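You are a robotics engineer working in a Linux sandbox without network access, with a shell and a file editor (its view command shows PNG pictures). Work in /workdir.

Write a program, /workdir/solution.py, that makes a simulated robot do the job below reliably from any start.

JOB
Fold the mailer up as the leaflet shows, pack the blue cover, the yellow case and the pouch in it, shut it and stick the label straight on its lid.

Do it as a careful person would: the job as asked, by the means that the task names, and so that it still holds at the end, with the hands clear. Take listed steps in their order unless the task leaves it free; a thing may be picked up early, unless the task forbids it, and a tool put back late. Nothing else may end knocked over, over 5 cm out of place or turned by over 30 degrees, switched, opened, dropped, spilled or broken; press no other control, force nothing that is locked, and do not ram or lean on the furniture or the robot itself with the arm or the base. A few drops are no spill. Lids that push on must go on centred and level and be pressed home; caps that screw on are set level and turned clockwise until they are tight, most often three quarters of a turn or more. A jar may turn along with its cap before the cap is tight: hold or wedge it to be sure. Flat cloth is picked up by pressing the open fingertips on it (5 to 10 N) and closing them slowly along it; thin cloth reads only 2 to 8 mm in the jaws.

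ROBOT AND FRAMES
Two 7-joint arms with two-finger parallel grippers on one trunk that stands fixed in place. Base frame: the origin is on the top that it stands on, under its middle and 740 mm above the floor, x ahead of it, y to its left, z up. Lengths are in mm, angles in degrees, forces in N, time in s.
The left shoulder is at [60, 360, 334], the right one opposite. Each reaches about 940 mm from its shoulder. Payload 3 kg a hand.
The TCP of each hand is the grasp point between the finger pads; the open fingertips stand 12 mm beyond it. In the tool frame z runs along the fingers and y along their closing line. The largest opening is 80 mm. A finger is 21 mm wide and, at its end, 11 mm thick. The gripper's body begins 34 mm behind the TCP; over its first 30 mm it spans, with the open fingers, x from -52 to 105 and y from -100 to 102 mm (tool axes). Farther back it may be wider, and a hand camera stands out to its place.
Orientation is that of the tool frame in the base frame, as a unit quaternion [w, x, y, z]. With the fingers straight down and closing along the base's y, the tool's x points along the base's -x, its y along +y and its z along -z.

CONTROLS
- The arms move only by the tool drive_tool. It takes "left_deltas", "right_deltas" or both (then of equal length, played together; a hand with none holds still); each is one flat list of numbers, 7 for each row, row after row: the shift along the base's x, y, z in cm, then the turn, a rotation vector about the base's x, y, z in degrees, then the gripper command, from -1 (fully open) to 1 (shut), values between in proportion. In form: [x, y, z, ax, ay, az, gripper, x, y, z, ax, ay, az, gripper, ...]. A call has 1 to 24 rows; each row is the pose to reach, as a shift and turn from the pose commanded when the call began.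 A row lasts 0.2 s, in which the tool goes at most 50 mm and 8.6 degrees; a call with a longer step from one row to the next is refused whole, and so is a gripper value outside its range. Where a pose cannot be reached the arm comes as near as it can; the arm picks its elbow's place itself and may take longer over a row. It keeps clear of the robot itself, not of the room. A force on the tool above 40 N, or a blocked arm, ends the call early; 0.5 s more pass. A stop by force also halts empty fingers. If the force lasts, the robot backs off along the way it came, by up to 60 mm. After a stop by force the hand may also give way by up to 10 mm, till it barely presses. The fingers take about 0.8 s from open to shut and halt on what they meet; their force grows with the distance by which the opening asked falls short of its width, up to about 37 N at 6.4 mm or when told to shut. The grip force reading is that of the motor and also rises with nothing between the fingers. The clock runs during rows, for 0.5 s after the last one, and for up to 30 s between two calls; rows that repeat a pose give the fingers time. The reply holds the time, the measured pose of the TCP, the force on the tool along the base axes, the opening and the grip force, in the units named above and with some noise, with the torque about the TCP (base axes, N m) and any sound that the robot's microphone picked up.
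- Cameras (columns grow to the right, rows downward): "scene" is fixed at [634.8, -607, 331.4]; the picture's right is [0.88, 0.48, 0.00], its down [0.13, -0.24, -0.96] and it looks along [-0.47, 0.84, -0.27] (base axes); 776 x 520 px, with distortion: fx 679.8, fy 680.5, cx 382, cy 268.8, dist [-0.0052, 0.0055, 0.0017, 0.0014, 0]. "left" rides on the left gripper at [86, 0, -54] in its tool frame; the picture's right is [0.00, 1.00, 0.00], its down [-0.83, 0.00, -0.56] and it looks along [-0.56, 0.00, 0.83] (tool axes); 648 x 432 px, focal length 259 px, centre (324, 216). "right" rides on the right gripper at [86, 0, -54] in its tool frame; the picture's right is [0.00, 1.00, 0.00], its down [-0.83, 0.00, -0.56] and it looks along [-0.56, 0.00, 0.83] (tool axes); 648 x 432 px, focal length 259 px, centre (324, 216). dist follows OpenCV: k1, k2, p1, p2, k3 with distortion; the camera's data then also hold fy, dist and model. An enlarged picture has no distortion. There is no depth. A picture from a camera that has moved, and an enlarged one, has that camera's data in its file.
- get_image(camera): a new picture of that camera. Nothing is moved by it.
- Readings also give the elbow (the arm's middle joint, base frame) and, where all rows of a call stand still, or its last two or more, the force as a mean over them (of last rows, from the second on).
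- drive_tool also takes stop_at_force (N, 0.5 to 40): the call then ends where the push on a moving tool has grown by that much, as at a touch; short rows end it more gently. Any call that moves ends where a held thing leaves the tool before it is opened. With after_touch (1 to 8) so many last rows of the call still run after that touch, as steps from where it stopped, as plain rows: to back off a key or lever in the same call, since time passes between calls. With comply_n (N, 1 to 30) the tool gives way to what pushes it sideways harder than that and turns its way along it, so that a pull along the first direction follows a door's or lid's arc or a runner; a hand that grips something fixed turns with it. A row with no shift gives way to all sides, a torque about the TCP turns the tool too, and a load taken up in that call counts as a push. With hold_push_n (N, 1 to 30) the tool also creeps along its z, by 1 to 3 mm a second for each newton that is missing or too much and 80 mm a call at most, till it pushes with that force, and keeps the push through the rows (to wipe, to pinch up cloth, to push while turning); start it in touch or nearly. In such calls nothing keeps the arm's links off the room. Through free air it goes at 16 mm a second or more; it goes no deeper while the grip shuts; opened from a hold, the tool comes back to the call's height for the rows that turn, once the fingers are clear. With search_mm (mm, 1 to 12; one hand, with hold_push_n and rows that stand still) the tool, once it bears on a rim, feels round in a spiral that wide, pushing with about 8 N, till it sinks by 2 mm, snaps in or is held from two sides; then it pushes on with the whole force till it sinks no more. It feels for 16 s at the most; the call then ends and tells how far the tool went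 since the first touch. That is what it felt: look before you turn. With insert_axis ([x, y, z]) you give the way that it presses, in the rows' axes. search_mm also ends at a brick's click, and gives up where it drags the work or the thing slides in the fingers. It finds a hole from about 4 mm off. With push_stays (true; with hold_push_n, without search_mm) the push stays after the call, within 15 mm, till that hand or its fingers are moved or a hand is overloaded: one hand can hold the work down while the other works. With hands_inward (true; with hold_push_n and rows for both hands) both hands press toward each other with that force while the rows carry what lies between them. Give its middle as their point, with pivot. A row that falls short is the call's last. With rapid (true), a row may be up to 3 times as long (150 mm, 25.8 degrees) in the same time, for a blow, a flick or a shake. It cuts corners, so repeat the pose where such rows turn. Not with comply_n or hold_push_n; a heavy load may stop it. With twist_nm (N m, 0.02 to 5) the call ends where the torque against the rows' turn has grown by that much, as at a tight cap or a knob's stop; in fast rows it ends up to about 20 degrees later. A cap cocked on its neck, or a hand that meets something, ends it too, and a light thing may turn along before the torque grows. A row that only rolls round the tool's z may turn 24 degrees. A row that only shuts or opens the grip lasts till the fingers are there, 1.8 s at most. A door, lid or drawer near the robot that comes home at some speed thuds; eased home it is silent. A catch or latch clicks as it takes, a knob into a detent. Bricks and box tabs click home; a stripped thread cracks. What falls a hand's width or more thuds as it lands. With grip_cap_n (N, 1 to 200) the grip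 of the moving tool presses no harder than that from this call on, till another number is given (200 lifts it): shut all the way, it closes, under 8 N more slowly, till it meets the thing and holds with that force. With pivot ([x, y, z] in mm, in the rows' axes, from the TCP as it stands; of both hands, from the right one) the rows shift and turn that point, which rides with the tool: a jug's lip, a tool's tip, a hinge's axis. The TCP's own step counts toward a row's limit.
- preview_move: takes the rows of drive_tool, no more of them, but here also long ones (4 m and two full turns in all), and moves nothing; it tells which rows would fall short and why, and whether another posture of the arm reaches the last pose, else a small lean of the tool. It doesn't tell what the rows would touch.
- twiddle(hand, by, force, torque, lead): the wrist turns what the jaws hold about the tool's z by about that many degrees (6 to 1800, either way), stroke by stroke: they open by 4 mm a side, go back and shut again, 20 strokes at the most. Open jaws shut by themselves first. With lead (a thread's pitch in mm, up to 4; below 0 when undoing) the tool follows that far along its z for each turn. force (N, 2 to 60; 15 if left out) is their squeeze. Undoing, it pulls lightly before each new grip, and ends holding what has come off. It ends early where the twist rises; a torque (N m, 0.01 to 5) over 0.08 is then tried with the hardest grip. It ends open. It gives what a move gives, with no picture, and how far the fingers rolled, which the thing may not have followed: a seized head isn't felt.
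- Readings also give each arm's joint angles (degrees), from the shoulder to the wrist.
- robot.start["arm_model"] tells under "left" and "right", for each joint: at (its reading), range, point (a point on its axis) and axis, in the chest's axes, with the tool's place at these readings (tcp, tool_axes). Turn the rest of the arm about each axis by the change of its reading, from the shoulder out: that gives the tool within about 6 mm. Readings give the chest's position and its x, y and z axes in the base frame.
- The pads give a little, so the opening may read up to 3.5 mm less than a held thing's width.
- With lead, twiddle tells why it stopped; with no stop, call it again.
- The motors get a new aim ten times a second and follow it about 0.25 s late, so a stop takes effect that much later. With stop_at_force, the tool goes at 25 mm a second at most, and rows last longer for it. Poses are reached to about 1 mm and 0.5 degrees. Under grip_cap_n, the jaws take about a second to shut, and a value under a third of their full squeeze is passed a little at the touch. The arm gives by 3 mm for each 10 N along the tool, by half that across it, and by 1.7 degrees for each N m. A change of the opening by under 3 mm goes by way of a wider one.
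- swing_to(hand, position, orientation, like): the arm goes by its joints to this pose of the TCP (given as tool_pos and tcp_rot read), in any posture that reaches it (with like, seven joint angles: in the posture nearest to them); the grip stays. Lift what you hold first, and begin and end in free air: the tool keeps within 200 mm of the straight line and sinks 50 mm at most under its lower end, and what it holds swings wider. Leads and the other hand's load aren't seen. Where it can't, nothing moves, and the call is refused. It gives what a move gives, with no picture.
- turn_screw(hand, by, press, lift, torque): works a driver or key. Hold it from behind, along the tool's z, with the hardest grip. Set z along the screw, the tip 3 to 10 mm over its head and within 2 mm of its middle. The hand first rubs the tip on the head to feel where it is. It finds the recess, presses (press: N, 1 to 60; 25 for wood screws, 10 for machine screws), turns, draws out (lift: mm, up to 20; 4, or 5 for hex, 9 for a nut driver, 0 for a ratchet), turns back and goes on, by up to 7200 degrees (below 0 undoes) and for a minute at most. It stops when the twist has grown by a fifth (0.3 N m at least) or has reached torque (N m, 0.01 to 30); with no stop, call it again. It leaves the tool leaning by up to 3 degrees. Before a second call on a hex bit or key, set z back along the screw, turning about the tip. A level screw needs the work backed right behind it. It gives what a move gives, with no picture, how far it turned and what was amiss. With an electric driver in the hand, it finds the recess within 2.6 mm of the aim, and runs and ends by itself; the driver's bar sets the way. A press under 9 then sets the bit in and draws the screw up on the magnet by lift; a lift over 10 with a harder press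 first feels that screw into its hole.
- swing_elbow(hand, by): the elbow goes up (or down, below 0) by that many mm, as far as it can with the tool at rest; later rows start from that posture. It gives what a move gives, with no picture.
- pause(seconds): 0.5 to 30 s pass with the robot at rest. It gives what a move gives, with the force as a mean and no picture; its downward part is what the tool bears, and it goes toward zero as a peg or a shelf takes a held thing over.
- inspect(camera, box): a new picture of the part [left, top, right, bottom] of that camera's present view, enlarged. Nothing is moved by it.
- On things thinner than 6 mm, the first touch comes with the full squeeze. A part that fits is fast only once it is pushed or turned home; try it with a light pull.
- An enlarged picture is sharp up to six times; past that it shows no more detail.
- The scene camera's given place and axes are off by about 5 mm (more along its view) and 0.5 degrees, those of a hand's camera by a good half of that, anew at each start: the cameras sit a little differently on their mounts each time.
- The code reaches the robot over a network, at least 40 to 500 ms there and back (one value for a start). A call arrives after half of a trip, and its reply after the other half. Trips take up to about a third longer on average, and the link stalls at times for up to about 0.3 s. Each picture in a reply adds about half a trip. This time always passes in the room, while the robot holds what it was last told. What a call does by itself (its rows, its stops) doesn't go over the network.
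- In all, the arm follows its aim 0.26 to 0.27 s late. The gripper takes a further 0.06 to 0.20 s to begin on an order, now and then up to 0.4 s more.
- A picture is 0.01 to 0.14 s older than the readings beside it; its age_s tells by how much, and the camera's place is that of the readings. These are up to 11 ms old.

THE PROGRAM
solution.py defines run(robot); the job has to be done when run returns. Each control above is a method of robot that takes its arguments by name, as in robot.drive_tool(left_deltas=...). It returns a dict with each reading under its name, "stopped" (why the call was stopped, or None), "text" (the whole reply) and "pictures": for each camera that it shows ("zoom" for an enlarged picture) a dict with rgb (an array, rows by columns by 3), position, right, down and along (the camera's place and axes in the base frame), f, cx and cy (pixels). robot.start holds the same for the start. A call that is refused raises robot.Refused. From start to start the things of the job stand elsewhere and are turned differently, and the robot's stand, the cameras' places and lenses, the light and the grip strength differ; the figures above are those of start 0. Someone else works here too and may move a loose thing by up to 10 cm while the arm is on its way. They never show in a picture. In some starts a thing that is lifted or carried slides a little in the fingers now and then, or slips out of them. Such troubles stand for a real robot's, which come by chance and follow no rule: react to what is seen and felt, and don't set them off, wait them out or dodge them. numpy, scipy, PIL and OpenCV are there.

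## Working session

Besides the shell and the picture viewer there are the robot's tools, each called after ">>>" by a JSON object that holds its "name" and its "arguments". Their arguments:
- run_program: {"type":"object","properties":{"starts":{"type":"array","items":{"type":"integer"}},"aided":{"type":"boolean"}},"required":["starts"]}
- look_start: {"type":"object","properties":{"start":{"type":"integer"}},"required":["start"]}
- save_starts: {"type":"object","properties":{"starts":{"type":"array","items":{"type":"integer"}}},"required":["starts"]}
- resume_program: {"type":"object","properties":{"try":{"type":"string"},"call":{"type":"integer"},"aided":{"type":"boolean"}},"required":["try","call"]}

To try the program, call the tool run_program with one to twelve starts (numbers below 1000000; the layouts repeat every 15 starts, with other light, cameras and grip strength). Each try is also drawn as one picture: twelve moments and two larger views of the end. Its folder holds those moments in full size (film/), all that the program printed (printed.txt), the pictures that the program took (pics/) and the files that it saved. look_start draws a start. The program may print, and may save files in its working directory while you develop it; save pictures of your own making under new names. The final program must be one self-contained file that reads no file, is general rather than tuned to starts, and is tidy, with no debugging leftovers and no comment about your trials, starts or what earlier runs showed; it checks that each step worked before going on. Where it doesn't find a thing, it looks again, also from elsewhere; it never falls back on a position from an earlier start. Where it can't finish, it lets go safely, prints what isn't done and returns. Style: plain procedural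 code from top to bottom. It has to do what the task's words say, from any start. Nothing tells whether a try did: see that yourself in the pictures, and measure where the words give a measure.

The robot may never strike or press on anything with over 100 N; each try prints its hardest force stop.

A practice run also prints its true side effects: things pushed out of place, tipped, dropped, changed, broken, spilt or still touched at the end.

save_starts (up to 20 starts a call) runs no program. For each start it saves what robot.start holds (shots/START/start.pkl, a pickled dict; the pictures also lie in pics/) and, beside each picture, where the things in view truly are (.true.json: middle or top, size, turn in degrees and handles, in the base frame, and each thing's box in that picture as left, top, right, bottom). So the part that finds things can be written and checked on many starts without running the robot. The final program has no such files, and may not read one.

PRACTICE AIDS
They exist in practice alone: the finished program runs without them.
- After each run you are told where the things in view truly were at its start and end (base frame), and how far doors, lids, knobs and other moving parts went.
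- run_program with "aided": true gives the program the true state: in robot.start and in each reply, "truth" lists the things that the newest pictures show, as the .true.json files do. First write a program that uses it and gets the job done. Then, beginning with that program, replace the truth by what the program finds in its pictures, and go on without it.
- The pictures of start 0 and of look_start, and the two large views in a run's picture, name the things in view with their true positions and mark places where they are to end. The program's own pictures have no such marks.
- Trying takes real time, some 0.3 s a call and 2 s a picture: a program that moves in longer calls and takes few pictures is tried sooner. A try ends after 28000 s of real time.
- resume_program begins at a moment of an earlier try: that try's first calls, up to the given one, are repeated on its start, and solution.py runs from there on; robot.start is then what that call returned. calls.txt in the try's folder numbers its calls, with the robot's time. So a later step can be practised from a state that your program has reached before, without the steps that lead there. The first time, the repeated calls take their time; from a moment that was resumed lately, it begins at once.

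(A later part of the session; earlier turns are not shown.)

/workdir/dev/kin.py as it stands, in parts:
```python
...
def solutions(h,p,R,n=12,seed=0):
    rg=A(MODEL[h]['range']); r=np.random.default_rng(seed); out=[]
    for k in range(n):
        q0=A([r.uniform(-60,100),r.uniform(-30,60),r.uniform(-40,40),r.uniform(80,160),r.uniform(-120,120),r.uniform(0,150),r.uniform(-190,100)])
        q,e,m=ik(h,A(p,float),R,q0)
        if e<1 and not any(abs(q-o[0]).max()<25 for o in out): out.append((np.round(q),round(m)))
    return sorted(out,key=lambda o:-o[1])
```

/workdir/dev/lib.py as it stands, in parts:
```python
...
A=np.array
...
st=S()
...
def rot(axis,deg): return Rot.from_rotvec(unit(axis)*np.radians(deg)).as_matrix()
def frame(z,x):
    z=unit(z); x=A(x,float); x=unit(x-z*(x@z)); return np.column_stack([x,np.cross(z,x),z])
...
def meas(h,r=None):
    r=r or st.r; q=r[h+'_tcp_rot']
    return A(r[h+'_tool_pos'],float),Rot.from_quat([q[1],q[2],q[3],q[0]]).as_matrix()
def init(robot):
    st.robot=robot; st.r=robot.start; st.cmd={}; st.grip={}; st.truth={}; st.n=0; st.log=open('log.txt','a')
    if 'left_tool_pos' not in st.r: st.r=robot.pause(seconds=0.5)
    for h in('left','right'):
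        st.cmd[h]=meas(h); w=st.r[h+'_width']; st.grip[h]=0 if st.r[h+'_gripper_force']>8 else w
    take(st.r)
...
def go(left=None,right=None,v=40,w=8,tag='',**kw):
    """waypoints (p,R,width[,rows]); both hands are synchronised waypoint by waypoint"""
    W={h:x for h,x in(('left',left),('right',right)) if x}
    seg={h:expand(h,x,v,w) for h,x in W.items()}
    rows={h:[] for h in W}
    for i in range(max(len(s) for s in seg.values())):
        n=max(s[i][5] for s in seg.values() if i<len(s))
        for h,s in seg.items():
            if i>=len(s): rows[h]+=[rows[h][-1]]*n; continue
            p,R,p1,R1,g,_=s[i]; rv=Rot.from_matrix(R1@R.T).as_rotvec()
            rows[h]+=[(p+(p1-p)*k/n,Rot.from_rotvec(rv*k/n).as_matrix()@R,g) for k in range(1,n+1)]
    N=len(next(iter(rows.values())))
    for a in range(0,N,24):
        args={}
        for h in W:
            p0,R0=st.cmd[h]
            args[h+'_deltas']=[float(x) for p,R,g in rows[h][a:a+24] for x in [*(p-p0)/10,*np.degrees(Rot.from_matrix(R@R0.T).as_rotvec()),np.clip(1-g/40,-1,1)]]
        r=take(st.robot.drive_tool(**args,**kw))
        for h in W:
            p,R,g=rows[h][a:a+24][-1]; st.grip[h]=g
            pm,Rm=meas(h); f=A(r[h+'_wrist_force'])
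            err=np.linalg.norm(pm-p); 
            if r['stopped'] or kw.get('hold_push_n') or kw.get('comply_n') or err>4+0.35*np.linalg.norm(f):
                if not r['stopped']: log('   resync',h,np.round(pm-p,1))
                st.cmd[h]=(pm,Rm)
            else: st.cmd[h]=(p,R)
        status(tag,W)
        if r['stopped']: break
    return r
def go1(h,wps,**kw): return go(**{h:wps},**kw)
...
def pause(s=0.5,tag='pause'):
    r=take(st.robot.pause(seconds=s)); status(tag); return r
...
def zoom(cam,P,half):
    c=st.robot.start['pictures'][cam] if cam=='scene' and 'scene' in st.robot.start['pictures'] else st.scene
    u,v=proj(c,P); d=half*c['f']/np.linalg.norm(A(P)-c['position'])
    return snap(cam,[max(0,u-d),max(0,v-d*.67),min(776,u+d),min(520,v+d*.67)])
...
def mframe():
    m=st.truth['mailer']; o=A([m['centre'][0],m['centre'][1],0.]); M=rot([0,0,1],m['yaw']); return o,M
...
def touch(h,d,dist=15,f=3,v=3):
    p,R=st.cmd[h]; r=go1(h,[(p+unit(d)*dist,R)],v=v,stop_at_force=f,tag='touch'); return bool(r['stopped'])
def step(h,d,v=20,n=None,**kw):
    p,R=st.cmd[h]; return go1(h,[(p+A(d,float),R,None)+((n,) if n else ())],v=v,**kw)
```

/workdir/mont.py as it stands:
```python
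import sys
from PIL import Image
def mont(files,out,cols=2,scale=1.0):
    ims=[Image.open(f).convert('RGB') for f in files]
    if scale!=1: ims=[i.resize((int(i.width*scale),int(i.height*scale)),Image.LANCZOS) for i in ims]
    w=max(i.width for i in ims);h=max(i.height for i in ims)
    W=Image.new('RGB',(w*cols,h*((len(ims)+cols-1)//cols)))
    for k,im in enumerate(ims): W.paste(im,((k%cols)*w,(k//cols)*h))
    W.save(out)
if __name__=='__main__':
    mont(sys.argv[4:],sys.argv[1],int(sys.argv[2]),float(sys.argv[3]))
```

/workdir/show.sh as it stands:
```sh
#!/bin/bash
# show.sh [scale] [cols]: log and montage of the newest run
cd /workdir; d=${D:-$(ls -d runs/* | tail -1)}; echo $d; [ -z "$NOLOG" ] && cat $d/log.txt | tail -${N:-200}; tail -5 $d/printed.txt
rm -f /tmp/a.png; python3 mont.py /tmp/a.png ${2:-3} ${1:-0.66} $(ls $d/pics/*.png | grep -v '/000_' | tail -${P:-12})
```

```bash
cd /workdir; sed -i 's/status(tag,W)/status(tag)/' dev/lib.py; cat >> dev/lib.py <<'E'
def hold(h,f,n=6):
    p,R=st.cmd[h]; return go1(h,[(p,R,None,n)],hold_push_n=f,push_stays=True,tag='hold')
E
cat > solution.py <<'E'
import sys; sys.path.insert(0,'/workdir/dev')
from lib import *
def run(robot):
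    init(robot); st.scene=robot.start['pictures']['scene']
    o,M=mframe(); X,Y,Z=M.T
    RL=frame(-Z+0.5*Y,Y); pl=o+50*X-20*Y+20*Z
    go(left=[(pl+A([80,30,120]),RL,70),(pl+10*Z,RL,70)])
    touch('left',-Z,dist=25); hold('left',20)
    R=frame(-Z,-X); p=o-(238+10.5+5)*X+12*Z
    go(right=[(p+100*Z,R,0),(p+8*Z,R,0)])
    touch('right',-Z,f=2); step('right',-.5*Z,n=2)
    touch('right',X,f=4,v=2); step('right',2*X,n=2); pause()
    for k in range(6):
        step('right',4*Z+(.3+k*.6)*X,v=2)
    zoom('scene',p+30*X,150)
    for k in range(3):
        step('right',5*Z+10*X,v=4)
    zoom('scene',p+30*X,150)
E
```

```text
(no output)
```

>>> {"name": "run_program", "arguments": {"starts": [11], "aided": true}}

```text
start 11: the program ran to its end; ended at 26 s after 20 calls; force stops 1, the hardest at 40 N; side effects: order box is still touched; picture: runs/015_start11/film.png
truly, at the start (base frame, mm): mailer middle [254.0, 264.0, 2.0], turned 91.0 degrees; blue cover middle [135.0, -120.0, 14.0], turned 88.0 degrees; mailer inside top [250.0, 263.0, 3.0], turned 91.0 degrees; yellow case middle [212.0, -122.0, 14.0], turned 88.0 degrees; pouch middle [285.0, -124.0, 14.0], turned 88.0 degrees; label middle [233.0, 601.0, 75.0], turned 101.0 degrees; mailer right front ear middle [341.0, 397.0, 2.0], turned to -0.0 degrees (shut 90.0, open 0.0); mailer right inner wall middle [250.0, 473.0, 2.0], turned to 0.0 degrees (shut 90.0, open 0.0); mailer right wall top middle [251.0, 438.0, 2.0], turned to 0.0 degrees (shut 90.0, open 0.0); mailer right outer wall middle [251.0, 403.0, 2.0], turned to -0.0 degrees (shut 90.0, open 0.0); mailer front wall middle [345.0, 265.0, 2.0], turned to -0.0 degrees (shut 90.0, open 0.0); label feeder middle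 [196.0, 594.0, 38.0], turned 101.0 degrees; mailer left front ear middle [346.0, 134.0, 2.0], turned to -0.0 degrees (shut 90.0, open 0.0); mailer right back ear middle [162.0, 393.0, 2.0], turned to 0.0 degrees (shut 90.0, open 0.0)
truly, at the end (base frame, mm): mailer middle [254.0, 263.0, 2.0], turned 91.0 degrees; blue cover middle [135.0, -120.0, 14.0], turned 88.0 degrees; mailer inside top [250.0, 263.0, 3.0], turned 91.0 degrees; yellow case middle [212.0, -122.0, 14.0], turned 88.0 degrees; pouch middle [285.0, -124.0, 14.0], turned 88.0 degrees; label middle [233.0, 601.0, 75.0], turned 101.0 degrees; mailer left inner wall middle [259.0, 54.0, 2.0], turned to 0.0 degrees (shut 90.0, open 0.0); mailer left wall top middle [258.0, 89.0, 2.0], turned to -0.0 degrees (shut 90.0, open 0.0); mailer left outer wall middle [257.0, 123.0, 2.0], turned to 0.0 degrees (shut 90.0, open 0.0); mailer front wall middle [344.0, 265.0, 2.0], turned to 0.0 degrees (shut 90.0, open 0.0); mailer right outer wall middle [251.0, 403.0, 2.0], turned to 0.0 degrees (shut 90.0, open 0.0); mailer right front ear middle [341.0, 396.0, 2.0], turned to 0.0 degrees (shut 90.0, open 0.0); mailer back wall middle [164.0, 262.0, 2.0], turned to -0.0 degrees (shut 90.0, open 0.0); mailer right wall top middle [251.0, 438.0, 2.0], turned to -0.0 degrees (shut 90.0, open 0.0); mailer left back ear middle [168.0, 130.0, 2.0], turned to 0.0 degrees (shut 90.0, open 0.0); mailer left front ear middle [346.0, 134.0, 2.0], turned to 0.0 degrees (shut 90.0, open 0.0)
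truly, parts that move: mailer right front ear turns from 90 (shut) to 0 (open) degrees: -0 at the start, -0 to -0 on the way, 0 at the end; mailer right inner wall turns from 90 (shut) to 0 (open) degrees: 0 at the start, 0 to 0 on the way, -0 at the end; mailer right wall top turns from 90 (shut) to 0 (open) degrees: 0 at the start, 0 to 0 on the way, -0 at the end; mailer right outer wall turns from 90 (shut) to 0 (open) degrees: -0 at the start, -0 to -0 on the way, 0 at the end; mailer front wall turns from 90 (shut) to 0 (open) degrees: -0 at the start, -0 to -0 on the way, 0 at the end; mailer left front ear turns from 90 (shut) to 0 (open) degrees: -0 at the start, -0 to -0 on the way, 0 at the end; mailer right back ear turns from 90 (shut) to 0 (open) degrees: 0 at the start, 0 to 0 on the way, 0 at the end; mailer back wall turns from 90 (shut) to 0 (open) degrees: -0 at the start, -0 to -0 on the way, -0 at the end
```

```bash
cd /workdir; ./show.sh 1 2 | sed -E 's/ [a-z]+=-?0//g' | paste - - | cut -c1-260
```

```text
runs/015_start11	[1 t3]  | L [275.3, 314.3, 28.9] F[-0.3, 0.4, -1.0] w69.9 | R [617.8, 78.4, 279.9] F[0.2, 0.2, 0.3] w80.0  
       M[254, 264, 2] y91 t0	[2 t4] touch | L [273.8, 314.3, 18.4] F[0.7, 0.7, 1.1] w69.9 | R [617.8, 78.5, 279.9] F[-0.1, 0.0, 0.4] w80.0 STOP:touch  
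       M[254, 263, 2] y91 t0	   resync left [-0.1  0.  -0.5]
[3 t6] hold | L [273.7, 314.3, 17.9] F[2.7, 2.4, 18.7] w69.9 | R [617.8, 78.4, 280.0] F[0.1, -0.0, 0.0] w80.0  	       M[254, 263, 2] y91 t0
[4 t10]  | L [273.6, 314.3, 17.9] F[3.1, 2.2, 21.0] w69.9 | R [255.7, 10.2, 21.2] F[-0.2, 0.4, -0.3] w0.0  	       M[254, 263, 2] y91 t0
[5 t11] touch | L [273.8, 314.2, 18.3] F[0.4, -0.1, 2.4] w69.9 | R [258.1, 10.1, 12.6] F[1.3, -0.1, 0.9] w3.0 STOP:stopped in row 5 (right hand): the force on the tool passed its limit at 40 N (the readings are from after the stop); the commanded pose is now t
[6 t12]  | L [273.8, 314.2, 18.3] F[0.1, -0.3, 2.1] w69.9 | R [258.5, 10.8, 11.9] F[-0.3, -1.6, 3.0] w0.1  	       M[254, 263, 2] y91 t0
[7 t13] touch | L [273.7, 314.3, 18.3] F[-0.8, 0.3, 0.2] w69.9 | R [258.5, 10.8, 12.0] F[-0.9, 0.6, 0.3] w0.0 STOP:touch  	       M[254, 263, 2] y91 t0
[8 t14]  | L [273.8, 314.2, 18.3] F[0.1, -0.6, 0.9] w69.9 | R [258.7, 11.7, 11.9] F[0.5, -2.1, 2.4] w0.0  	       M[254, 263, 2] y91 t0
[9 t15] pause | L [273.8, 314.2, 18.3] F[-0.3, -0.1, 0.4] w69.9 | R [258.7, 11.7, 11.9] F[0.3, -2.2, 3.7] w0.0  	       M[254, 263, 2] y91 t0
[10 t17]  | L [273.8, 314.3, 18.3] F[-0.4, 0.2, 0.7] w69.9 | R [258.3, 12.6, 15.9] F[0.0, 0.0, 0.4] w0.0  	       M[254, 263, 2] y91 t0
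[11 t18]  | L [273.8, 314.2, 18.3] F[0.3, 0.3, -0.6] w69.9 | R [258.4, 14.0, 20.1] F[0.4, -0.2, -0.2] w0.0  	       M[254, 263, 2] y91 t0
[12 t19]  | L [273.8, 314.3, 18.3] F[-0.1, 0.1, 0.7] w69.9 | R [259.5, 15.0, 23.6] F[0.1, -0.9, 0.3] w0.0  	       M[254, 263, 2] y91 t0
[13 t20]  | L [273.8, 314.2, 18.3] F[-0.2, -0.7, 1.4] w69.9 | R [257.6, 16.6, 27.1] F[-0.3, -0.1, 0.7] w0.0  	       M[254, 263, 2] y91 t0
[14 t21]  | L [273.8, 314.2, 18.3] F[-0.5, 0.7, 0.4] w69.9 | R [258.4, 19.2, 31.3] F[-0.8, 0.5, -0.3] w0.0  	       M[254, 263, 2] y91 t0
[15 t22]  | L [273.8, 314.2, 18.3] F[-0.7, -0.2, 0.4] w69.9 | R [258.7, 23.1, 35.0] F[-0.5, 0.1, 0.3] w0.0  	       M[254, 263, 2] y91 t0
[16] snap scene 	       M[254, 263, 2] y91 t0
[17 t24]  | L [273.8, 314.2, 18.3] F[0.1, 0.0, 0.7] w69.9 | R [258.2, 33.7, 39.6] F[-0.2, 0.5, 0.4] w0.0  	       M[254, 263, 2] y91 t0
[18 t25]  | L [273.8, 314.2, 18.3] F[0.3, 1.0, 0.4] w69.9 | R [258.2, 42.9, 45.9] F[-0.2, -0.4, 1.2] w0.0  	       M[254, 263, 2] y91 t0
[19 t26]  | L [273.9, 314.3, 18.3] F[0.2, 0.3, 1.2] w69.9 | R [257.4, 54.2, 51.1] F[-0.4, 0.1, 0.8] w0.0  	       M[254, 263, 2] y91 t0
[20] snap scene 	       M[254, 263, 2] y91 t0
```

```bash
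cd /workdir; cat > solution.py <<'E'
import sys; sys.path.insert(0,'/workdir/dev')
from lib import *
def run(robot):
    init(robot); st.scene=robot.start['pictures']['scene']
    o,M=mframe(); X,Y,Z=M.T
    RL=frame(-Z+0.5*Y,Y); pl=o+50*X-20*Y+20*Z
    go(left=[(pl+A([80,30,120]),RL,70),(pl+10*Z,RL,70)])
    touch('left',-Z,dist=25); hold('left',20)
    R=frame(-Z,-X); p=o-(238+10.5+5)*X+12*Z
    go(right=[(p+100*Z,R,0),(p+5*Z,R,0)])
    step('right',-4*Z,v=1)
    step('right',(12.8-meas('right')[0][2])*Z,n=2)
    touch('right',X,f=5,v=1); step('right',1*X,n=2); pause()
    for k in range(6):
        step('right',4*Z+(.3+k*.6)*X,v=2)
    zoom('scene',p+30*X,150)
    for k in range(3):
        step('right',5*Z+10*X,v=4)
    zoom('scene',p+30*X,150)
E
```

```text
(no output)
```

>>> {"name": "run_program", "arguments": {"starts": [11], "aided": true}}

```text
start 11: the program ran to its end; ended at 26 s after 20 calls; force stops 0; side effects: order box is still touched; picture: runs/016_start11/film.png
truly, at the start (base frame, mm): mailer middle [254.0, 264.0, 2.0], turned 91.0 degrees; blue cover middle [135.0, -120.0, 14.0], turned 88.0 degrees; mailer inside top [250.0, 263.0, 3.0], turned 91.0 degrees; yellow case middle [212.0, -122.0, 14.0], turned 88.0 degrees; pouch middle [285.0, -124.0, 14.0], turned 88.0 degrees; label middle [233.0, 601.0, 75.0], turned 101.0 degrees; mailer right front ear middle [341.0, 397.0, 2.0], turned to -0.0 degrees (shut 90.0, open 0.0); mailer right inner wall middle [250.0, 473.0, 2.0], turned to 0.0 degrees (shut 90.0, open 0.0); mailer right wall top middle [251.0, 438.0, 2.0], turned to 0.0 degrees (shut 90.0, open 0.0); mailer right outer wall middle [251.0, 403.0, 2.0], turned to -0.0 degrees (shut 90.0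, open 0.0); mailer front wall middle [345.0, 265.0, 2.0], turned to -0.0 degrees (shut 90.0, open 0.0); label feeder middle [196.0, 594.0, 38.0], turned 101.0 degrees; mailer left front ear middle [346.0, 134.0, 2.0], turned to -0.0 degrees (shut 90.0, open 0.0); mailer right back ear middle [162.0, 393.0, 2.0], turned to 0.0 degrees (shut 90.0, open 0.0)
truly, at the end (base frame, mm): mailer middle [254.0, 263.0, 2.0], turned 91.0 degrees; blue cover middle [135.0, -120.0, 14.0], turned 88.0 degrees; mailer inside top [250.0, 263.0, 3.0], turned 91.0 degrees; yellow case middle [212.0, -122.0, 14.0], turned 88.0 degrees; pouch middle [285.0, -124.0, 14.0], turned 88.0 degrees; label middle [233.0, 601.0, 75.0], turned 101.0 degrees; mailer left inner wall middle [259.0, 54.0, 2.0], turned to -0.0 degrees (shut 90.0, open 0.0); mailer left wall top middle [258.0, 89.0, 2.0], turned to -0.0 degrees (shut 90.0, open 0.0); mailer left outer wall middle [257.0, 123.0, 2.0], turned to 0.0 degrees (shut 90.0, open 0.0); mailer front wall middle [344.0, 265.0, 2.0], turned to 0.0 degrees (shut 90.0, open 0.0); mailer right outer wall middle [251.0, 403.0, 2.0], turned to 0.0 degrees (shut 90.0, open 0.0); mailer right front ear middle [341.0, 396.0, 2.0], turned to 0.0 degrees (shut 90.0, open 0.0); mailer back wall middle [164.0, 261.0, 2.0], turned to 0.0 degrees (shut 90.0, open 0.0); mailer right wall top middle [251.0, 438.0, 2.0], turned to -0.0 degrees (shut 90.0, open 0.0); mailer left back ear middle [168.0, 130.0, 2.0], turned to -0.0 degrees (shut 90.0, open 0.0); mailer left front ear middle [346.0, 134.0, 2.0], turned to 0.0 degrees (shut 90.0, open 0.0)
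truly, parts that move: mailer right front ear turns from 90 (shut) to 0 (open) degrees: -0 at the start, -0 to -0 on the way, 0 at the end; mailer right inner wall turns from 90 (shut) to 0 (open) degrees: 0 at the start, 0 to 0 on the way, -0 at the end; mailer right wall top turns from 90 (shut) to 0 (open) degrees: 0 at the start, 0 to 0 on the way, -0 at the end; mailer right outer wall turns from 90 (shut) to 0 (open) degrees: -0 at the start, -0 to -0 on the way, 0 at the end; mailer front wall turns from 90 (shut) to 0 (open) degrees: -0 at the start, -0 to -0 on the way, 0 at the end; mailer left front ear turns from 90 (shut) to 0 (open) degrees: -0 at the start, -0 to -0 on the way, 0 at the end; mailer right back ear turns from 90 (shut) to 0 (open) degrees: 0 at the start, 0 to 0 on the way, 0 at the end; mailer back wall turns from 90 (shut) to 0 (open) degrees: -0 at the start, -0 to -0 on the way, 0 at the end
```

```bash
cd /workdir; cat > l.sh <<'E'
#!/bin/bash
cd /workdir; ./show.sh ${1:-1} ${2:-2} | sed -E 's/ [a-z]+=-?0\b//g' | python3 -c "
import sys,re
s=sys.stdin.read(); s=re.sub(r' *\n {5,}',' ',s)
print('\n'.join(l[:${W:-270}] for l in s.split('\n')))"
E
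chmod +x l.sh; ./l.sh
```

```text
runs/016_start11
[1 t3]  | L [275.4, 314.0, 28.5] F[-0.5, 0.4, -1.1] w69.9 | R [617.7, 78.7, 280.0] F[0.3, 0.2, 0.2] w80.0 M[254, 264, 2] y91 t0
[2 t4] touch | L [273.8, 314.2, 18.4] F[0.8, 0.7, 0.3] w69.9 | R [617.7, 78.6, 279.9] F[-0.1, 0.0, 0.4] w80.0 STOP:touch M[254, 263, 2] y91 t0
   resync left [-0.1  0.  -0.5]
[3 t6] hold | L [273.7, 314.2, 17.9] F[2.3, 2.4, 20.2] w69.9 | R [617.7, 78.5, 280.1] F[0.1, -0.0, 0.0] w80.0 M[254, 263, 2] y91 t0
[4 t10]  | L [273.7, 314.2, 17.9] F[3.0, 2.8, 21.5] w69.9 | R [255.7, 10.2, 17.8] F[-0.2, 0.7, -0.1] w0.0 M[254, 263, 2] y91 t0
[5 t11]  | L [273.7, 314.2, 17.9] F[2.6, 3.0, 22.2] w69.9 | R [257.9, 10.7, 14.4] F[0.3, 0.3, -0.4] w0.0 M[254, 263, 2] y91 t0
[6 t12]  | L [273.7, 314.2, 17.9] F[2.7, 2.2, 21.5] w69.9 | R [258.9, 11.2, 12.3] F[0.2, -0.4, 0.5] w0.0 M[254, 263, 2] y91 t0
[7 t13] touch | L [273.6, 314.2, 17.9] F[2.8, 3.3, 21.2] w69.9 | R [258.9, 11.6, 12.2] F[-0.3, 0.1, 0.2] w0.0 STOP:touch M[254, 263, 2] y91 t0
[8 t14]  | L [273.6, 314.2, 17.9] F[2.9, 3.2, 21.7] w69.9 | R [258.9, 11.5, 12.2] F[0.4, 0.3, 0.4] w0.0 M[254, 263, 2] y91 t0
[9 t15] pause | L [273.6, 314.2, 17.9] F[2.5, 2.5, 21.2] w69.9 | R [258.9, 11.5, 12.2] F[0.1, -0.0, 0.1] w0.0 M[254, 263, 2] y91 t0
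[10 t16]  | L [273.6, 314.1, 17.9] F[2.5, 2.6, 22.2] w69.9 | R [258.8, 11.7, 16.0] F[0.3, -1.1, -0.1] w0.0 M[254, 263, 2] y91 t0
[11 t17]  | L [273.6, 314.1, 17.9] F[3.0, 2.2, 21.3] w69.9 | R [259.0, 13.4, 20.3] F[-0.9, -0.2, 0.1] w0.0 M[254, 263, 2] y91 t0
[12 t19]  | L [273.6, 314.1, 17.9] F[2.4, 1.6, 20.9] w69.9 | R [259.1, 14.7, 23.1] F[0.4, 1.3, 0.1] w0.0 M[254, 263, 2] y91 t0
[13 t20]  | L [273.6, 314.1, 17.9] F[2.9, 2.5, 21.0] w69.9 | R [258.3, 16.8, 26.9] F[0.8, 0.0, -1.0] w0.0 M[254, 263, 2] y91 t0
[14 t21]  | L [273.6, 314.1, 17.9] F[2.4, 3.3, 21.7] w69.9 | R [258.7, 19.4, 31.3] F[-0.3, 0.1, 0.1] w0.0 M[254, 263, 2] y91 t0
[15 t22]  | L [273.6, 314.1, 17.9] F[2.5, 3.5, 20.5] w69.9 | R [259.3, 21.9, 35.9] F[0.4, 1.0, -0.4] w0.0 M[254, 263, 2] y91 t0
[16] snap scene M[254, 263, 2] y91 t0
[17 t23]  | L [273.6, 314.1, 17.9] F[2.3, 1.9, 21.5] w69.9 | R [258.2, 33.3, 39.7] F[-0.7, 0.1, 0.1] w0.0 M[254, 263, 2] y91 t0
[18 t24]  | L [273.6, 314.1, 17.9] F[1.9, 2.1, 22.1] w69.9 | R [258.5, 42.1, 45.9] F[-0.3, 0.3, 1.1] w0.0 M[254, 263, 2] y91 t0
[19 t26]  | L [273.6, 314.1, 17.9] F[2.6, 2.1, 21.2] w69.9 | R [257.5, 53.5, 51.4] F[0.1, 0.1, 0.4] w0.0 M[254, 263, 2] y91 t0
[20] snap scene M[254, 263, 2] y91 t0
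```

```bash
cd /workdir; cat > solution.py <<'E'
import sys; sys.path.insert(0,'/workdir/dev')
from lib import *
def run(robot):
    init(robot); st.scene=robot.start['pictures']['scene']
    o,M=mframe(); X,Y,Z=M.T
    RL=frame(-Z+0.5*Y,Y); pl=o+50*X-20*Y+20*Z
    go(left=[(pl+A([80,30,120]),RL,70),(pl+10*Z,RL,70)])
    touch('left',-Z,dist=25); hold('left',20)
    R=frame(-Z,-X); p=o-(238+10.5+5)*X+12*Z
    go(right=[(p+100*Z,R,0),(p+5*Z,R,0),(None,None,None,3)])
    go(right=[(p+1.0*Z,R,0,4),(None,None,None,3)])
    for k in range(12):
        step('right',1*X,n=2)
        if A(st.r['right_wrist_force'])@X<-5: break
    pause()
    for k in range(6):
        step('right',4*Z+(.3+k*.6)*X,v=2)
    zoom('scene',p+30*X,150)
    for k in range(3):
        step('right',5*Z+10*X,v=4)
    zoom('scene',p+30*X,150)
E
```

```text
(no output)
```

>>> {"name": "run_program", "arguments": {"starts": [11], "aided": true}}

```text
start 11: the program ran to its end; ended at 30 s after 23 calls; force stops 0; side effects: order box is still touched; picture: runs/017_start11/film.png
truly, at the start (base frame, mm): mailer middle [254.0, 264.0, 2.0], turned 91.0 degrees; blue cover middle [135.0, -120.0, 14.0], turned 88.0 degrees; mailer inside top [250.0, 263.0, 3.0], turned 91.0 degrees; yellow case middle [212.0, -122.0, 14.0], turned 88.0 degrees; pouch middle [285.0, -124.0, 14.0], turned 88.0 degrees; label middle [233.0, 601.0, 75.0], turned 101.0 degrees; mailer right front ear middle [341.0, 397.0, 2.0], turned to -0.0 degrees (shut 90.0, open 0.0); mailer right inner wall middle [250.0, 473.0, 2.0], turned to 0.0 degrees (shut 90.0, open 0.0); mailer right wall top middle [251.0, 438.0, 2.0], turned to 0.0 degrees (shut 90.0, open 0.0); mailer right outer wall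 middle [251.0, 403.0, 2.0], turned to -0.0 degrees (shut 90.0, open 0.0); mailer front wall middle [345.0, 265.0, 2.0], turned to -0.0 degrees (shut 90.0, open 0.0); label feeder middle [196.0, 594.0, 38.0], turned 101.0 degrees; mailer left front ear middle [346.0, 134.0, 2.0], turned to -0.0 degrees (shut 90.0, open 0.0); mailer right back ear middle [162.0, 393.0, 2.0], turned to 0.0 degrees (shut 90.0, open 0.0)
truly, at the end (base frame, mm): mailer middle [254.0, 263.0, 2.0], turned 91.0 degrees; blue cover middle [135.0, -120.0, 14.0], turned 88.0 degrees; mailer inside top [250.0, 263.0, 3.0], turned 91.0 degrees; yellow case middle [212.0, -122.0, 14.0], turned 88.0 degrees; pouch middle [285.0, -124.0, 14.0], turned 88.0 degrees; label middle [233.0, 601.0, 75.0], turned 101.0 degrees; mailer left inner wall middle [258.0, 54.0, 4.0], turned to 1.2 degrees (shut 90.0, open 0.0); mailer left wall top middle [258.0, 89.0, 2.0], turned to 1.1 degrees (shut 90.0, open 0.0); mailer left outer wall middle [257.0, 123.0, 2.0], turned to 0.7 degrees (shut 90.0, open 0.0); mailer front wall middle [344.0, 265.0, 2.0], turned to 0.0 degrees (shut 90.0, open 0.0); mailer right outer wall middle [251.0, 403.0, 2.0], turned to 0.0 degrees (shut 90.0, open 0.0); mailer right front ear middle [341.0, 396.0, 2.0], turned to 0.0 degrees (shut 90.0, open 0.0); mailer back wall middle [163.0, 262.0, 2.0], turned to 0.0 degrees (shut 90.0, open 0.0); mailer left back ear middle [168.0, 130.0, 2.0], turned to -0.0 degrees (shut 90.0, open 0.0); mailer left front ear middle [346.0, 134.0, 2.0], turned to 0.0 degrees (shut 90.0, open 0.0); mailer right wall top middle [251.0, 438.0, 2.0], turned to -0.0 degrees (shut 90.0, open 0.0)
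truly, parts that move: mailer right front ear turns from 90 (shut) to 0 (open) degrees: -0 at the start, -0 to -0 on the way, 0 at the end; mailer right inner wall turns from 90 (shut) to 0 (open) degrees: 0 at the start, 0 to 0 on the way, -0 at the end; mailer right wall top turns from 90 (shut) to 0 (open) degrees: 0 at the start, 0 to 0 on the way, -0 at the end; mailer right outer wall turns from 90 (shut) to 0 (open) degrees: -0 at the start, -0 to -0 on the way, 0 at the end; mailer front wall turns from 90 (shut) to 0 (open) degrees: -0 at the start, -0 to -0 on the way, 0 at the end; mailer left front ear turns from 90 (shut) to 0 (open) degrees: -0 at the start, -0 to -0 on the way, 0 at the end; mailer right back ear turns from 90 (shut) to 0 (open) degrees: 0 at the start, 0 to 0 on the way, 0 at the end; mailer back wall turns from 90 (shut) to 0 (open) degrees: -0 at the start, -0 to -0 on the way, 0 at the end
```

```bash
cd /workdir; ./l.sh
```

```text
runs/017_start11
[1 t3]  | L [275.3, 314.3, 28.9] F[-0.3, 0.4, -1.0] w69.9 | R [617.8, 78.4, 279.9] F[0.2, 0.2, 0.3] w80.0 M[254, 264, 2] y91 t0
[2 t4] touch | L [273.8, 314.3, 18.4] F[0.7, 0.7, 1.1] w69.9 | R [617.8, 78.5, 279.9] F[-0.1, 0.0, 0.4] w80.0 STOP:touch M[254, 263, 2] y91 t0
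   resync left [-0.1  0.  -0.5]
[3 t6] hold | L [273.7, 314.3, 17.9] F[2.7, 2.4, 18.7] w69.9 | R [617.8, 78.4, 280.0] F[0.1, -0.0, 0.0] w80.0 M[254, 263, 2] y91 t0
[4 t10]  | L [273.6, 314.3, 17.9] F[3.0, 2.9, 20.9] w69.9 | R [256.3, 10.4, 17.8] F[0.2, -0.1, -0.4] w0.1 M[254, 263, 2] y91 t0
[5 t12]  | L [273.6, 314.3, 17.9] F[2.9, 3.0, 21.3] w69.9 | R [258.4, 10.3, 14.4] F[0.0, -0.1, -0.1] w0.1 M[254, 263, 2] y91 t0
[6 t13]  | L [273.6, 314.3, 17.9] F[3.5, 2.6, 21.8] w69.9 | R [259.0, 12.4, 13.5] F[0.0, -0.4, 0.1] w0.1 M[254, 263, 2] y91 t0
[7 t14]  | L [273.6, 314.2, 17.9] F[2.0, 3.5, 21.4] w69.9 | R [258.3, 13.0, 13.6] F[0.3, 0.3, -0.2] w0.1 M[254, 263, 2] y91 t0
[8 t15]  | L [273.6, 314.2, 17.9] F[2.3, 2.6, 20.9] w69.9 | R [258.3, 13.0, 13.6] F[-0.6, -0.3, 0.2] w0.1 M[254, 263, 2] y91 t0
[9 t16]  | L [273.6, 314.2, 17.9] F[2.7, 2.7, 21.2] w69.9 | R [258.3, 14.0, 13.3] F[-0.5, -2.0, 0.4] w0.1 M[254, 263, 2] y91 t0
[10 t17]  | L [273.6, 314.2, 17.9] F[2.8, 2.8, 21.6] w69.9 | R [258.4, 14.0, 13.1] F[0.5, -4.4, -0.6] w0.1 M[254, 263, 2] y91 t0
[11 t18]  | L [273.6, 314.2, 17.9] F[2.1, 2.4, 21.6] w69.9 | R [258.4, 14.1, 12.8] F[-0.1, -8.9, 1.4] w0.1 M[254, 263, 2] y91 t0
[12 t19] pause | L [273.6, 314.3, 17.9] F[3.0, 2.8, 21.1] w69.9 | R [258.4, 14.2, 12.8] F[-0.0, -8.2, 1.2] w0.1 M[254, 263, 2] y91 t0
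[13 t20]  | L [273.5, 314.3, 17.9] F[3.0, 3.6, 20.8] w69.9 | R [258.3, 14.3, 16.9] F[1.2, -7.2, 1.0] w0.1 M[254, 263, 2] y91 t0 low=2
[14 t22]  | L [273.5, 314.3, 17.9] F[2.8, 2.8, 21.4] w69.9 | R [258.1, 14.5, 19.9] F[-0.3, -7.9, 0.2] w0.1 M[254, 263, 2] y91 t0 liw=2 low=2 lwt=2
[15 t23]  | L [273.5, 314.3, 17.9] F[2.3, 3.2, 20.5] w69.9 | R [258.8, 18.6, 24.9] F[0.8, 0.4, 0.1] w0.1 M[254, 263, 2] y91 t0 liw=1 low=1 lwt=1
[16 t24]  | L [273.5, 314.3, 17.9] F[3.0, 3.9, 21.6] w69.9 | R [259.3, 21.9, 28.2] F[-0.7, 0.0, -0.4] w0.1 M[254, 263, 2] y91 t0 liw=1 low=1 lwt=1
[17 t25]  | L [273.5, 314.3, 17.9] F[3.0, 3.2, 19.7] w69.9 | R [258.6, 23.3, 34.1] F[-0.5, 0.7, 0.1] w0.1 M[254, 263, 2] y91 t0 liw=1 low=1 lwt=1
[18 t26]  | L [273.5, 314.3, 17.9] F[2.9, 2.7, 21.6] w69.9 | R [258.2, 28.4, 37.8] F[1.2, 0.5, -0.4] w0.1 M[254, 263, 2] y91 t0 liw=1 low=1 lwt=1
[19] snap scene M[254, 263, 2] y91 t0 liw=1 low=1 lwt=1
[20 t28]  | L [273.5, 314.3, 17.9] F[3.5, 3.3, 21.3] w69.9 | R [257.6, 38.3, 41.7] F[-0.2, -0.5, 0.1] w0.1 M[254, 263, 2] y91 t0 liw=1 low=1 lwt=1
[21 t29]  | L [273.5, 314.3, 17.9] F[3.2, 2.7, 21.0] w69.9 | R [258.1, 47.6, 47.0] F[0.7, -0.2, 0.1] w0.1 M[254, 263, 2] y91 t0 liw=1 low=1 lwt=1
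[22 t30]  | L [273.5, 314.2, 17.9] F[2.4, 2.5, 21.5] w69.9 | R [257.8, 58.1, 52.0] F[0.6, -0.2, 0.9] w0.1 M[254, 263, 2] y91 t0 liw=1 low=1 lwt=1
[23] snap scene M[254, 263, 2] y91 t0 liw=1 low=1 lwt=1
```

```bash
cd /workdir
for r in 005 006 007 008; do echo == $r; cat runs/${r}_start11/log.txt | sed -E 's/ [a-z]+=-?0\b//g' | python3 -c "
import sys,re
s=sys.stdin.read(); s=re.sub(r' *\n {5,}',' ',s)
print('\n'.join(l[:170] for l in s.split('\n')))" | head -42; done
```

```text
== 005
[1 t3] swing q=[27.5, 68.8, 9.7, 59.0, 64.1, 108.7, -39.3] | R [482.0, 166.4, 150.9] F[-0.6, 0.0, -0.3] w80.0 M[254, 264, 2] y91 t0
[2 t4]  | R [423.1, 166.4, 2.7] F[0.3, 0.0, 0.3] w29.9 M[254, 264, 2] y91 t0
[3 t7]  | R [369.2, 196.1, 1.3] F[0.4, 0.0, 0.1] w29.9 M[254, 264, 2] y91 t0
[4] snap right M[254, 264, 2] y91 t0
[5 t9]  | R [369.3, 196.0, 1.4] F[-0.0, 0.1, 0.6] w2.6 M[254, 264, 2] y91 t0
[6 t10] pause | L [449.7, 481.0, 300.9] F[-0.0, 0.1, 0.1] w79.8 | R [369.3, 196.0, 1.4] F[0.3, 0.2, 0.9] w2.6 M[254, 264, 2] y91 t0
[7 t12] a15 | R [368.0, 195.3, 16.6] F[0.3, 1.0, 2.4] w2.5 M[255, 264, 3] y91 t1 bw=1 fw=12
[8 t13] pause | L [449.7, 481.0, 300.9] F[0.2, 0.1, 0.1] w79.8 | R [368.0, 195.3, 16.6] F[0.4, 0.6, 1.7] w2.5 M[255, 264, 3] y91 t1 bw=1 fw=12
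[0.07, 0.28, -0.18]
[9 t14] a30 | R [362.3, 195.8, 29.8] F[-0.3, -0.4, 2.1] w2.5 M[254, 264, 3] y91 t2 bw=2 fw=26
[10 t16] pause | L [449.7, 481.1, 300.9] F[-0.2, -0.0, 0.0] w79.8 | R [362.4, 195.8, 29.2] F[0.1, 0.3, 2.2] w2.5 M[254, 264, 3] y91 t1 bw=1 fw=26
[-0.03, 0.39, -0.01]
[11 t17] a45 | R [353.3, 195.9, 41.0] F[0.4, -0.2, 2.1] w2.5 M[253, 264, 3] y91 t1 bw=1 fw=41
[12 t18] pause | L [449.7, 481.0, 300.9] F[-0.1, 0.0, -0.2] w79.8 | R [353.2, 196.0, 40.9] F[0.2, -0.2, 1.8] w2.5 M[253, 264, 3] y91 t1 bw=1 fw=42
[0.11, 0.33, -0.03]
[13 t20] a60 | R [342.2, 195.1, 49.6] F[0.3, 0.0, 1.7] w2.5 M[253, 264, 3] y91 t1 bw=1 fw=57
[14 t21] pause | L [449.6, 481.1, 300.9] F[-0.1, 0.3, -0.0] w79.8 | R [341.8, 195.1, 49.3] F[0.5, -0.0, 1.8] w2.5 M[253, 264, 2] y91 t1 bw=1 fw=58
[-0.02, 0.27, -0.1]
[15] snap scene M[253, 264, 2] y91 t1 bw=1 fw=58
[16 t24]  | R [341.7, 194.7, 48.8] F[0.2, 0.1, -0.1] w70.2 M[231, 265, 2] y89 t0 fw=28
[17 t24]  | R [358.0, 176.8, 79.7] F[0.1, -0.1, -0.7] w70.2 M[231, 265, 2] y89 t0 fw=28
[18 t26] pause | L [449.5, 481.4, 300.9] F[0.2, -0.1, 0.0] w79.8 | R [359.0, 177.4, 80.7] F[0.1, -0.1, 0.1] w70.2 M[231, 265, 2] y89 t0 fw=28
[19 t32] pause | L [449.5, 481.4, 300.9] F[0.1, 0.1, -0.1] w79.8 | R [359.0, 177.4, 80.7] F[-0.1, 0.0, 0.0] w70.2 M[231, 265, 2] y89 t0 fw=28
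[20] snap scene M[231, 265, 2] y89 t0 fw=28

== 006
[1 t12]  | R [370.2, 195.7, 42.6] F[-0.8, 0.3, -0.7] w2.4 M[256, 263, 38] y91 t3 fw=-3
[2 t13] pause | L [449.7, 481.0, 300.9] F[0.0, -0.1, -0.1] w79.8 | R [370.1, 195.6, 42.3] F[-0.1, 0.0, -0.6] w2.4 M[256, 263, 38] y91 t3 fw=-3
[-0.05, -0.11, -0.02]
[3] snap scene M[256, 263, 38] y91 t3 fw=-3
[4 t16]  | R [369.6, 195.3, 120.0] F[-1.9, 0.8, -4.8] w2.9 M[262, 262, 87] y91 t28 bw=3 fw=-25
[5 t17] pause | L [449.7, 481.0, 300.9] F[-0.1, 0.3, -0.1] w79.8 | R [369.6, 195.8, 120.4] F[-0.9, 0.3, -4.2] w2.9 M[262, 263, 88] y91 t28 bw=3 fw=-26
[-0.69, -0.55, 0.09]
[6] snap scene M[262, 263, 88] y91 t28 bw=3 fw=-26
[7 t19]  | R [369.1, 197.2, 1.1] F[-0.2, -2.5, 6.4] w2.6 M[255, 265, 3] y91 t1 fw=-2 lbe=1 lfe=1 llw=1 low=1
[8 t21] a60 | R [342.2, 195.7, 50.6] F[0.1, 0.5, 1.4] w2.6 M[253, 265, 3] y91 t1 bw=1 fw=57 lbe=1 lfe=1 llw=1 low=1
[9 t23] pause | L [449.7, 481.0, 300.9] F[0.0, 0.1, 0.1] w79.8 | R [342.1, 195.7, 50.8] F[-0.0, -0.3, 1.3] w2.6 M[253, 265, 3] y91 t1 bw=1 fw=57 lbe=1 lfe=1 llw=1 low=1
[-0.11, 0.29, -0.04]
[10 t25] a90 | R [314.7, 195.0, 57.5] F[-0.1, 0.6, 1.7] w2.6 M[253, 265, 3] y91 t1 bw=1 fw=88 lbe=1 lfe=1 llw=1 low=1
[11 t26] pause | L [449.7, 481.0, 300.9] F[-0.1, 0.1, 0.0] w79.8 | R [314.4, 195.0, 57.1] F[0.6, 0.4, 1.7] w2.6 M[253, 265, 3] y91 t1 fw=88 lbe=1 lfe=1 llw=1 low=1
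[-0.15, 0.18, -0.02]
[12 t28] a110 | R [295.2, 194.4, 53.7] F[-0.7, 0.6, 1.6] w2.6 M[252, 264, 2] y91 t0 fw=109 lbe=1 lfe=1 llw=1
[13 t29] pause | L [449.6, 481.1, 300.9] F[0.0, -0.1, 0.0] w79.8 | R [295.7, 194.6, 53.6] F[-0.5, -0.2, 1.1] w2.6 M[253, 264, 2] y91 t0 fw=109 lbe=1 lfe=1 llw=1
[-0.14, 0.18, -0.01]
   resync right [ 4.  -0.3  3.7]
[14 t30] a125 | R [286.8, 194.3, 50.2] F[1.2, 0.2, 1.3] w2.6 right hand out of reach, approached as far as the arm can:row 3 (row 3: the arm would meet the robot's body; 
[15 t32] pause | L [449.5, 481.0, 300.9] F[-0.1, -0.1, -0.2] w79.8 | R [286.6, 194.3, 50.0] F[0.2, -0.3, 1.2] w2.6 M[253, 264, 2] y91 t0 fw=119 lbe=1 lfe=1 llw=1
[-0.1, 0.14, 0.01]
[16] snap scene M[253, 264, 2] y91 t0 fw=119 lbe=1 lfe=1 llw=1
[17 t33] a115 | R [291.3, 194.9, 51.4] F[0.9, 0.5, 3.8] w2.6 M[255, 264, 1] y91 t0 fw=115 lbe=1 lfe=1 llw=1
[18 t34] pause | L [449.8, 481.0, 300.9] F[-0.1, 0.0, 0.2] w79.8 | R [291.1, 195.0, 51.4] F[-0.4, -0.6, 6.3] w2.9 M[254, 264, 2] y91 t0 fw=115 lbe=1 lfe=1 llw=1
[-0.24, -0.03, -0.07]
[19 t35] a105 | R [299.5, 194.1, 55.0] F[1.1, 1.2, 2.6] w2.9 M[254, 263, 2] y91 t0 fw=105 lbe=1 lfe=1 llw=1
[20 t37] pause | L [449.6, 481.0, 301.0] F[0.0, -0.0, -0.1] w79.8 | R [299.7, 194.0, 55.1] F[0.5, 1.1, 3.1] w2.9 M[254, 263, 2] y91 t0 fw=105 lbe=1 lfe=1 llw=1
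[-0.16, 0.02, -0.02]
[21 t38] a95 | R [308.5, 193.1, 56.9] F[0.0, 1.0, 7.5] w2.9 M[253, 262, 2] y91 t0 fw=95 lbe=1 lfe=1 llw=1
[22 t40] pause | L [449.8, 480.9, 301.0] F[0.2, 0.2, -0.0] w79.8 | R [308.6, 193.1, 56.9] F[0.5, 0.7, 7.5] w2.9 M[253, 262, 2] y91 t0 fw=95 lbe=1 lfe=1 llw=1
[-0.34, 0.02, -0.05]
[23 t41] a85 | R [319.3, 195.3, 56.9] F[-0.1, 0.7, 5.8] w2.5 M[253, 264, 2] y91 t0 fw=84 lbe=1 lfe=1 llw=1
[24 t42] pause | L [449.7, 481.0, 301.0] F[-0.1, 0.1, 0.1] w79.8 | R [319.3, 195.3, 56.9] F[-0.2, 0.8, 6.4] w2.5 M[254, 264, 2] y91 t0 fw=84 lbe=1 lfe=1 llw=1
[-0.25, 0.12, -0.03]
[25 t43] a75 | R [328.3, 194.4, 55.0] F[0.4, -0.2, 2.8] w2.4 M[254, 263, 2] y91 t0 fw=75 lbe=1 lfe=1 llw=1
[26 t45] pause | L [449.6, 481.0, 301.0] F[-0.1, 0.1, 0.0] w79.8 | R [328.3, 194.4, 55.0] F[0.3, 0.4, 3.4] w2.4 M[254, 263, 2] y91 t0 fw=75 lbe=1 lfe=1 llw=1
[-0.17, 0.08, 0.03]
[27 t46] a65 | R [336.6, 195.5, 51.5] F[0.3, 1.4, 2.2] w2.8 M[252, 264, 2] y91 t0 fw=64 lbe=1 lfe=1 llw=1
[28 t47] pause | L [449.6, 481.0, 301.0] F[-0.0, 0.2, 0.0] w79.8 | R [336.6, 195.5, 51.5] F[0.0, -0.2, 3.2] w2.8 M[253, 264, 2] y91 t0 fw=65 lbe=1 lfe=1 llw=1
[0.27, 0.11, -0.14]

== 007
[1 t34]  | R [273.1, 177.6, 72.5] F[-0.7, 0.4, -0.2] w9.7 M[231, 249, 16] y87 t7 bw=3 fw=98 lbe=1 lfe=1 llw=1 l=3
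[2 t35] pause | L [449.7, 481.1, 300.9] F[-0.1, -0.1, -0.0] w79.8 | R [273.2, 177.7, 72.4] F[-0.0, 0.0, -0.3] w9.7 M[231, 249, 16] y88 t7 bw=3 fw=98 lbe=1 lfe=1 llw=1 l=3
[3 t41] pause | L [449.7, 481.1, 300.9] F[-0.0, 0.0, -0.2] w79.8 | R [273.3, 177.7, 72.4] F[-0.2, 0.1, -0.3] w9.8 M[231, 249, 16] y88 t7 bw=3 fw=98 lbe=1 lfe=1 llw=1 l=3
[4 t71] pause | L [449.7, 481.1, 300.9] F[0.0, -0.0, 0.0] w79.8 | R [273.3, 177.7, 72.4] F[0.1, 0.1, -0.2] w9.8 M[231, 249, 16] y88 t7 bw=3 fw=98 lbe=1 lfe=1 llw=1 l=3
[5 t102] pause | L [449.7, 481.1, 300.9] F[0.0, 0.0, -0.0] w79.8 | R [273.3, 177.7, 72.4] F[-0.0, 0.1, -0.1] w9.8 M[231, 249, 16] y88 t7 bw=3 fw=98 lbe=1 lfe=1 llw=1 l=3
[6] snap scene M[231, 249, 16] y88 t7 bw=3 fw=98 lbe=1 lfe=1 llw=1 l=3

== 008
[1 t34]  | R [286.2, 193.8, 120.0] F[-0.9, 0.2, -0.3] w79.7 M[230, 265, 2] y87 t0 fw=65 lbe=1 lfe=1 llw=1
[2 t36] pause | L [449.7, 481.0, 300.9] F[-0.1, -0.1, -0.0] w79.8 | R [286.3, 194.5, 119.9] F[0.0, -0.1, 0.0] w79.7 M[230, 265, 2] y87 t0 fw=65 lbe=1 lfe=1 llw=1
[3 t42] pause | L [449.7, 481.0, 300.9] F[0.1, -0.1, 0.1] w79.8 | R [286.3, 194.6, 119.9] F[0.2, 0.0, 0.0] w79.7 M[230, 265, 2] y87 t0 fw=65 lbe=1 lfe=1 llw=1
[4 t57] pause | L [449.7, 481.0, 300.9] F[-0.0, 0.1, -0.0] w79.8 | R [286.3, 194.6, 119.9] F[0.0, -0.0, -0.0] w79.7 M[230, 265, 2] y87 t0 fw=65 lbe=1 lfe=1 llw=1
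[5] snap scene M[230, 265, 2] y87 t0 fw=65 lbe=1 lfe=1 llw=1
```

```bash
cd /workdir
cat > /tmp/k.py <<'E'
import sys; sys.path.insert(0,'/workdir/dev')
from lib import *; import kin
def show(h,p,R,t):
    print(t,np.round(p),[(s[0].astype(int).tolist(),s[1]) for s in kin.solutions(h,p,R,10)][:3])
for sgn in(1,-1):
  for yaw,c in((90,(275,250)),(130,(310,270)),(175,(300,320))):
    M=rot(Z,yaw);X,Y,_=M.T;o=A([*c,1.5])
    z=Y*np.cos(np.radians(42))+X*np.sin(np.radians(42))
    show('left',o-70*X-112*Y,frame(z,sgn*np.cross(Z,z)),'pinch %d %d'%(sgn,yaw))
M=rot(Z,175);X,Y,_=M.T;o=A([300,320,0])
show('left',o+10*X-45*Y+15*Z,frame(-Z+.53*Y,-Y),'H1')
for th in(0,50,100):
    p=o-130*X+59*Y+rot(X,th)@(135*Y)
    show('right',p,frame(X-.3*Z,Z),'ph1 %d'%th)
for p in(o+200*Y+50*Z,o+20*Y+25*Z): show('right',p,frame(-Y-.7*Z,Z),'ph2')
print(kin.MODEL['left']['range'])
E
python3 /tmp/k.py
```

```text
pinch 1 90 [387. 180.   2.] [([59, 71, -28, 86, 7, 118, 67], 28)]
pinch 1 130 [441. 288.   2.] [([31, 74, -29, 79, 22, 126, 75], 25)]
pinch 1 175 [379. 425.   2.] [([6, 67, -31, 100, 37, 119, 76], 32)]
pinch -1 90 [387. 180.   2.] [([36, 66, -2, 86, -8, 118, -96], 33)]
pinch -1 130 [441. 288.   2.] [([10, 68, -4, 81, 8, 121, -89], 31)]
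pinch -1 175 [379. 425.   2.] [([-14, 60, -10, 102, 25, 110, -90], 39)]
H1 [294. 366.  15.] [([68, -53, -128, 166, -80, 30, -73], 8), ([1, 13, -6, 166, 80, 29, -180], 8), ([-34, 35, -3, 151, -121, -26, -12], 7)]
ph1 0 [413. 115.   0.] [([38, 77, 1, 55, 43, 109, 33], 22)]
ph1 50 [417. 163. 103.] [([39, 71, 2, 51, 47, 114, 42], 28)]
ph1 100 [426. 273. 133.] []
ph2 [283. 121.  50.] [([52, 27, 9, 135, 150, 37, 7], 14), ([-24, 85, 62, 130, -163, 23, -111], 1)]
ph2 [298. 300.  25.] [([70, 48, 0, 97, 148, 23, 22], 16), ([11, 85, 60, 94, -155, 15, -102], 9)]
[[-164.0, 164.0], [-99.0, 99.0], [-164.0, 164.0], [6.0, 174.0], [-164.0, 164.0], [-33.0, 179.0], [-209.0, 119.0]]
```

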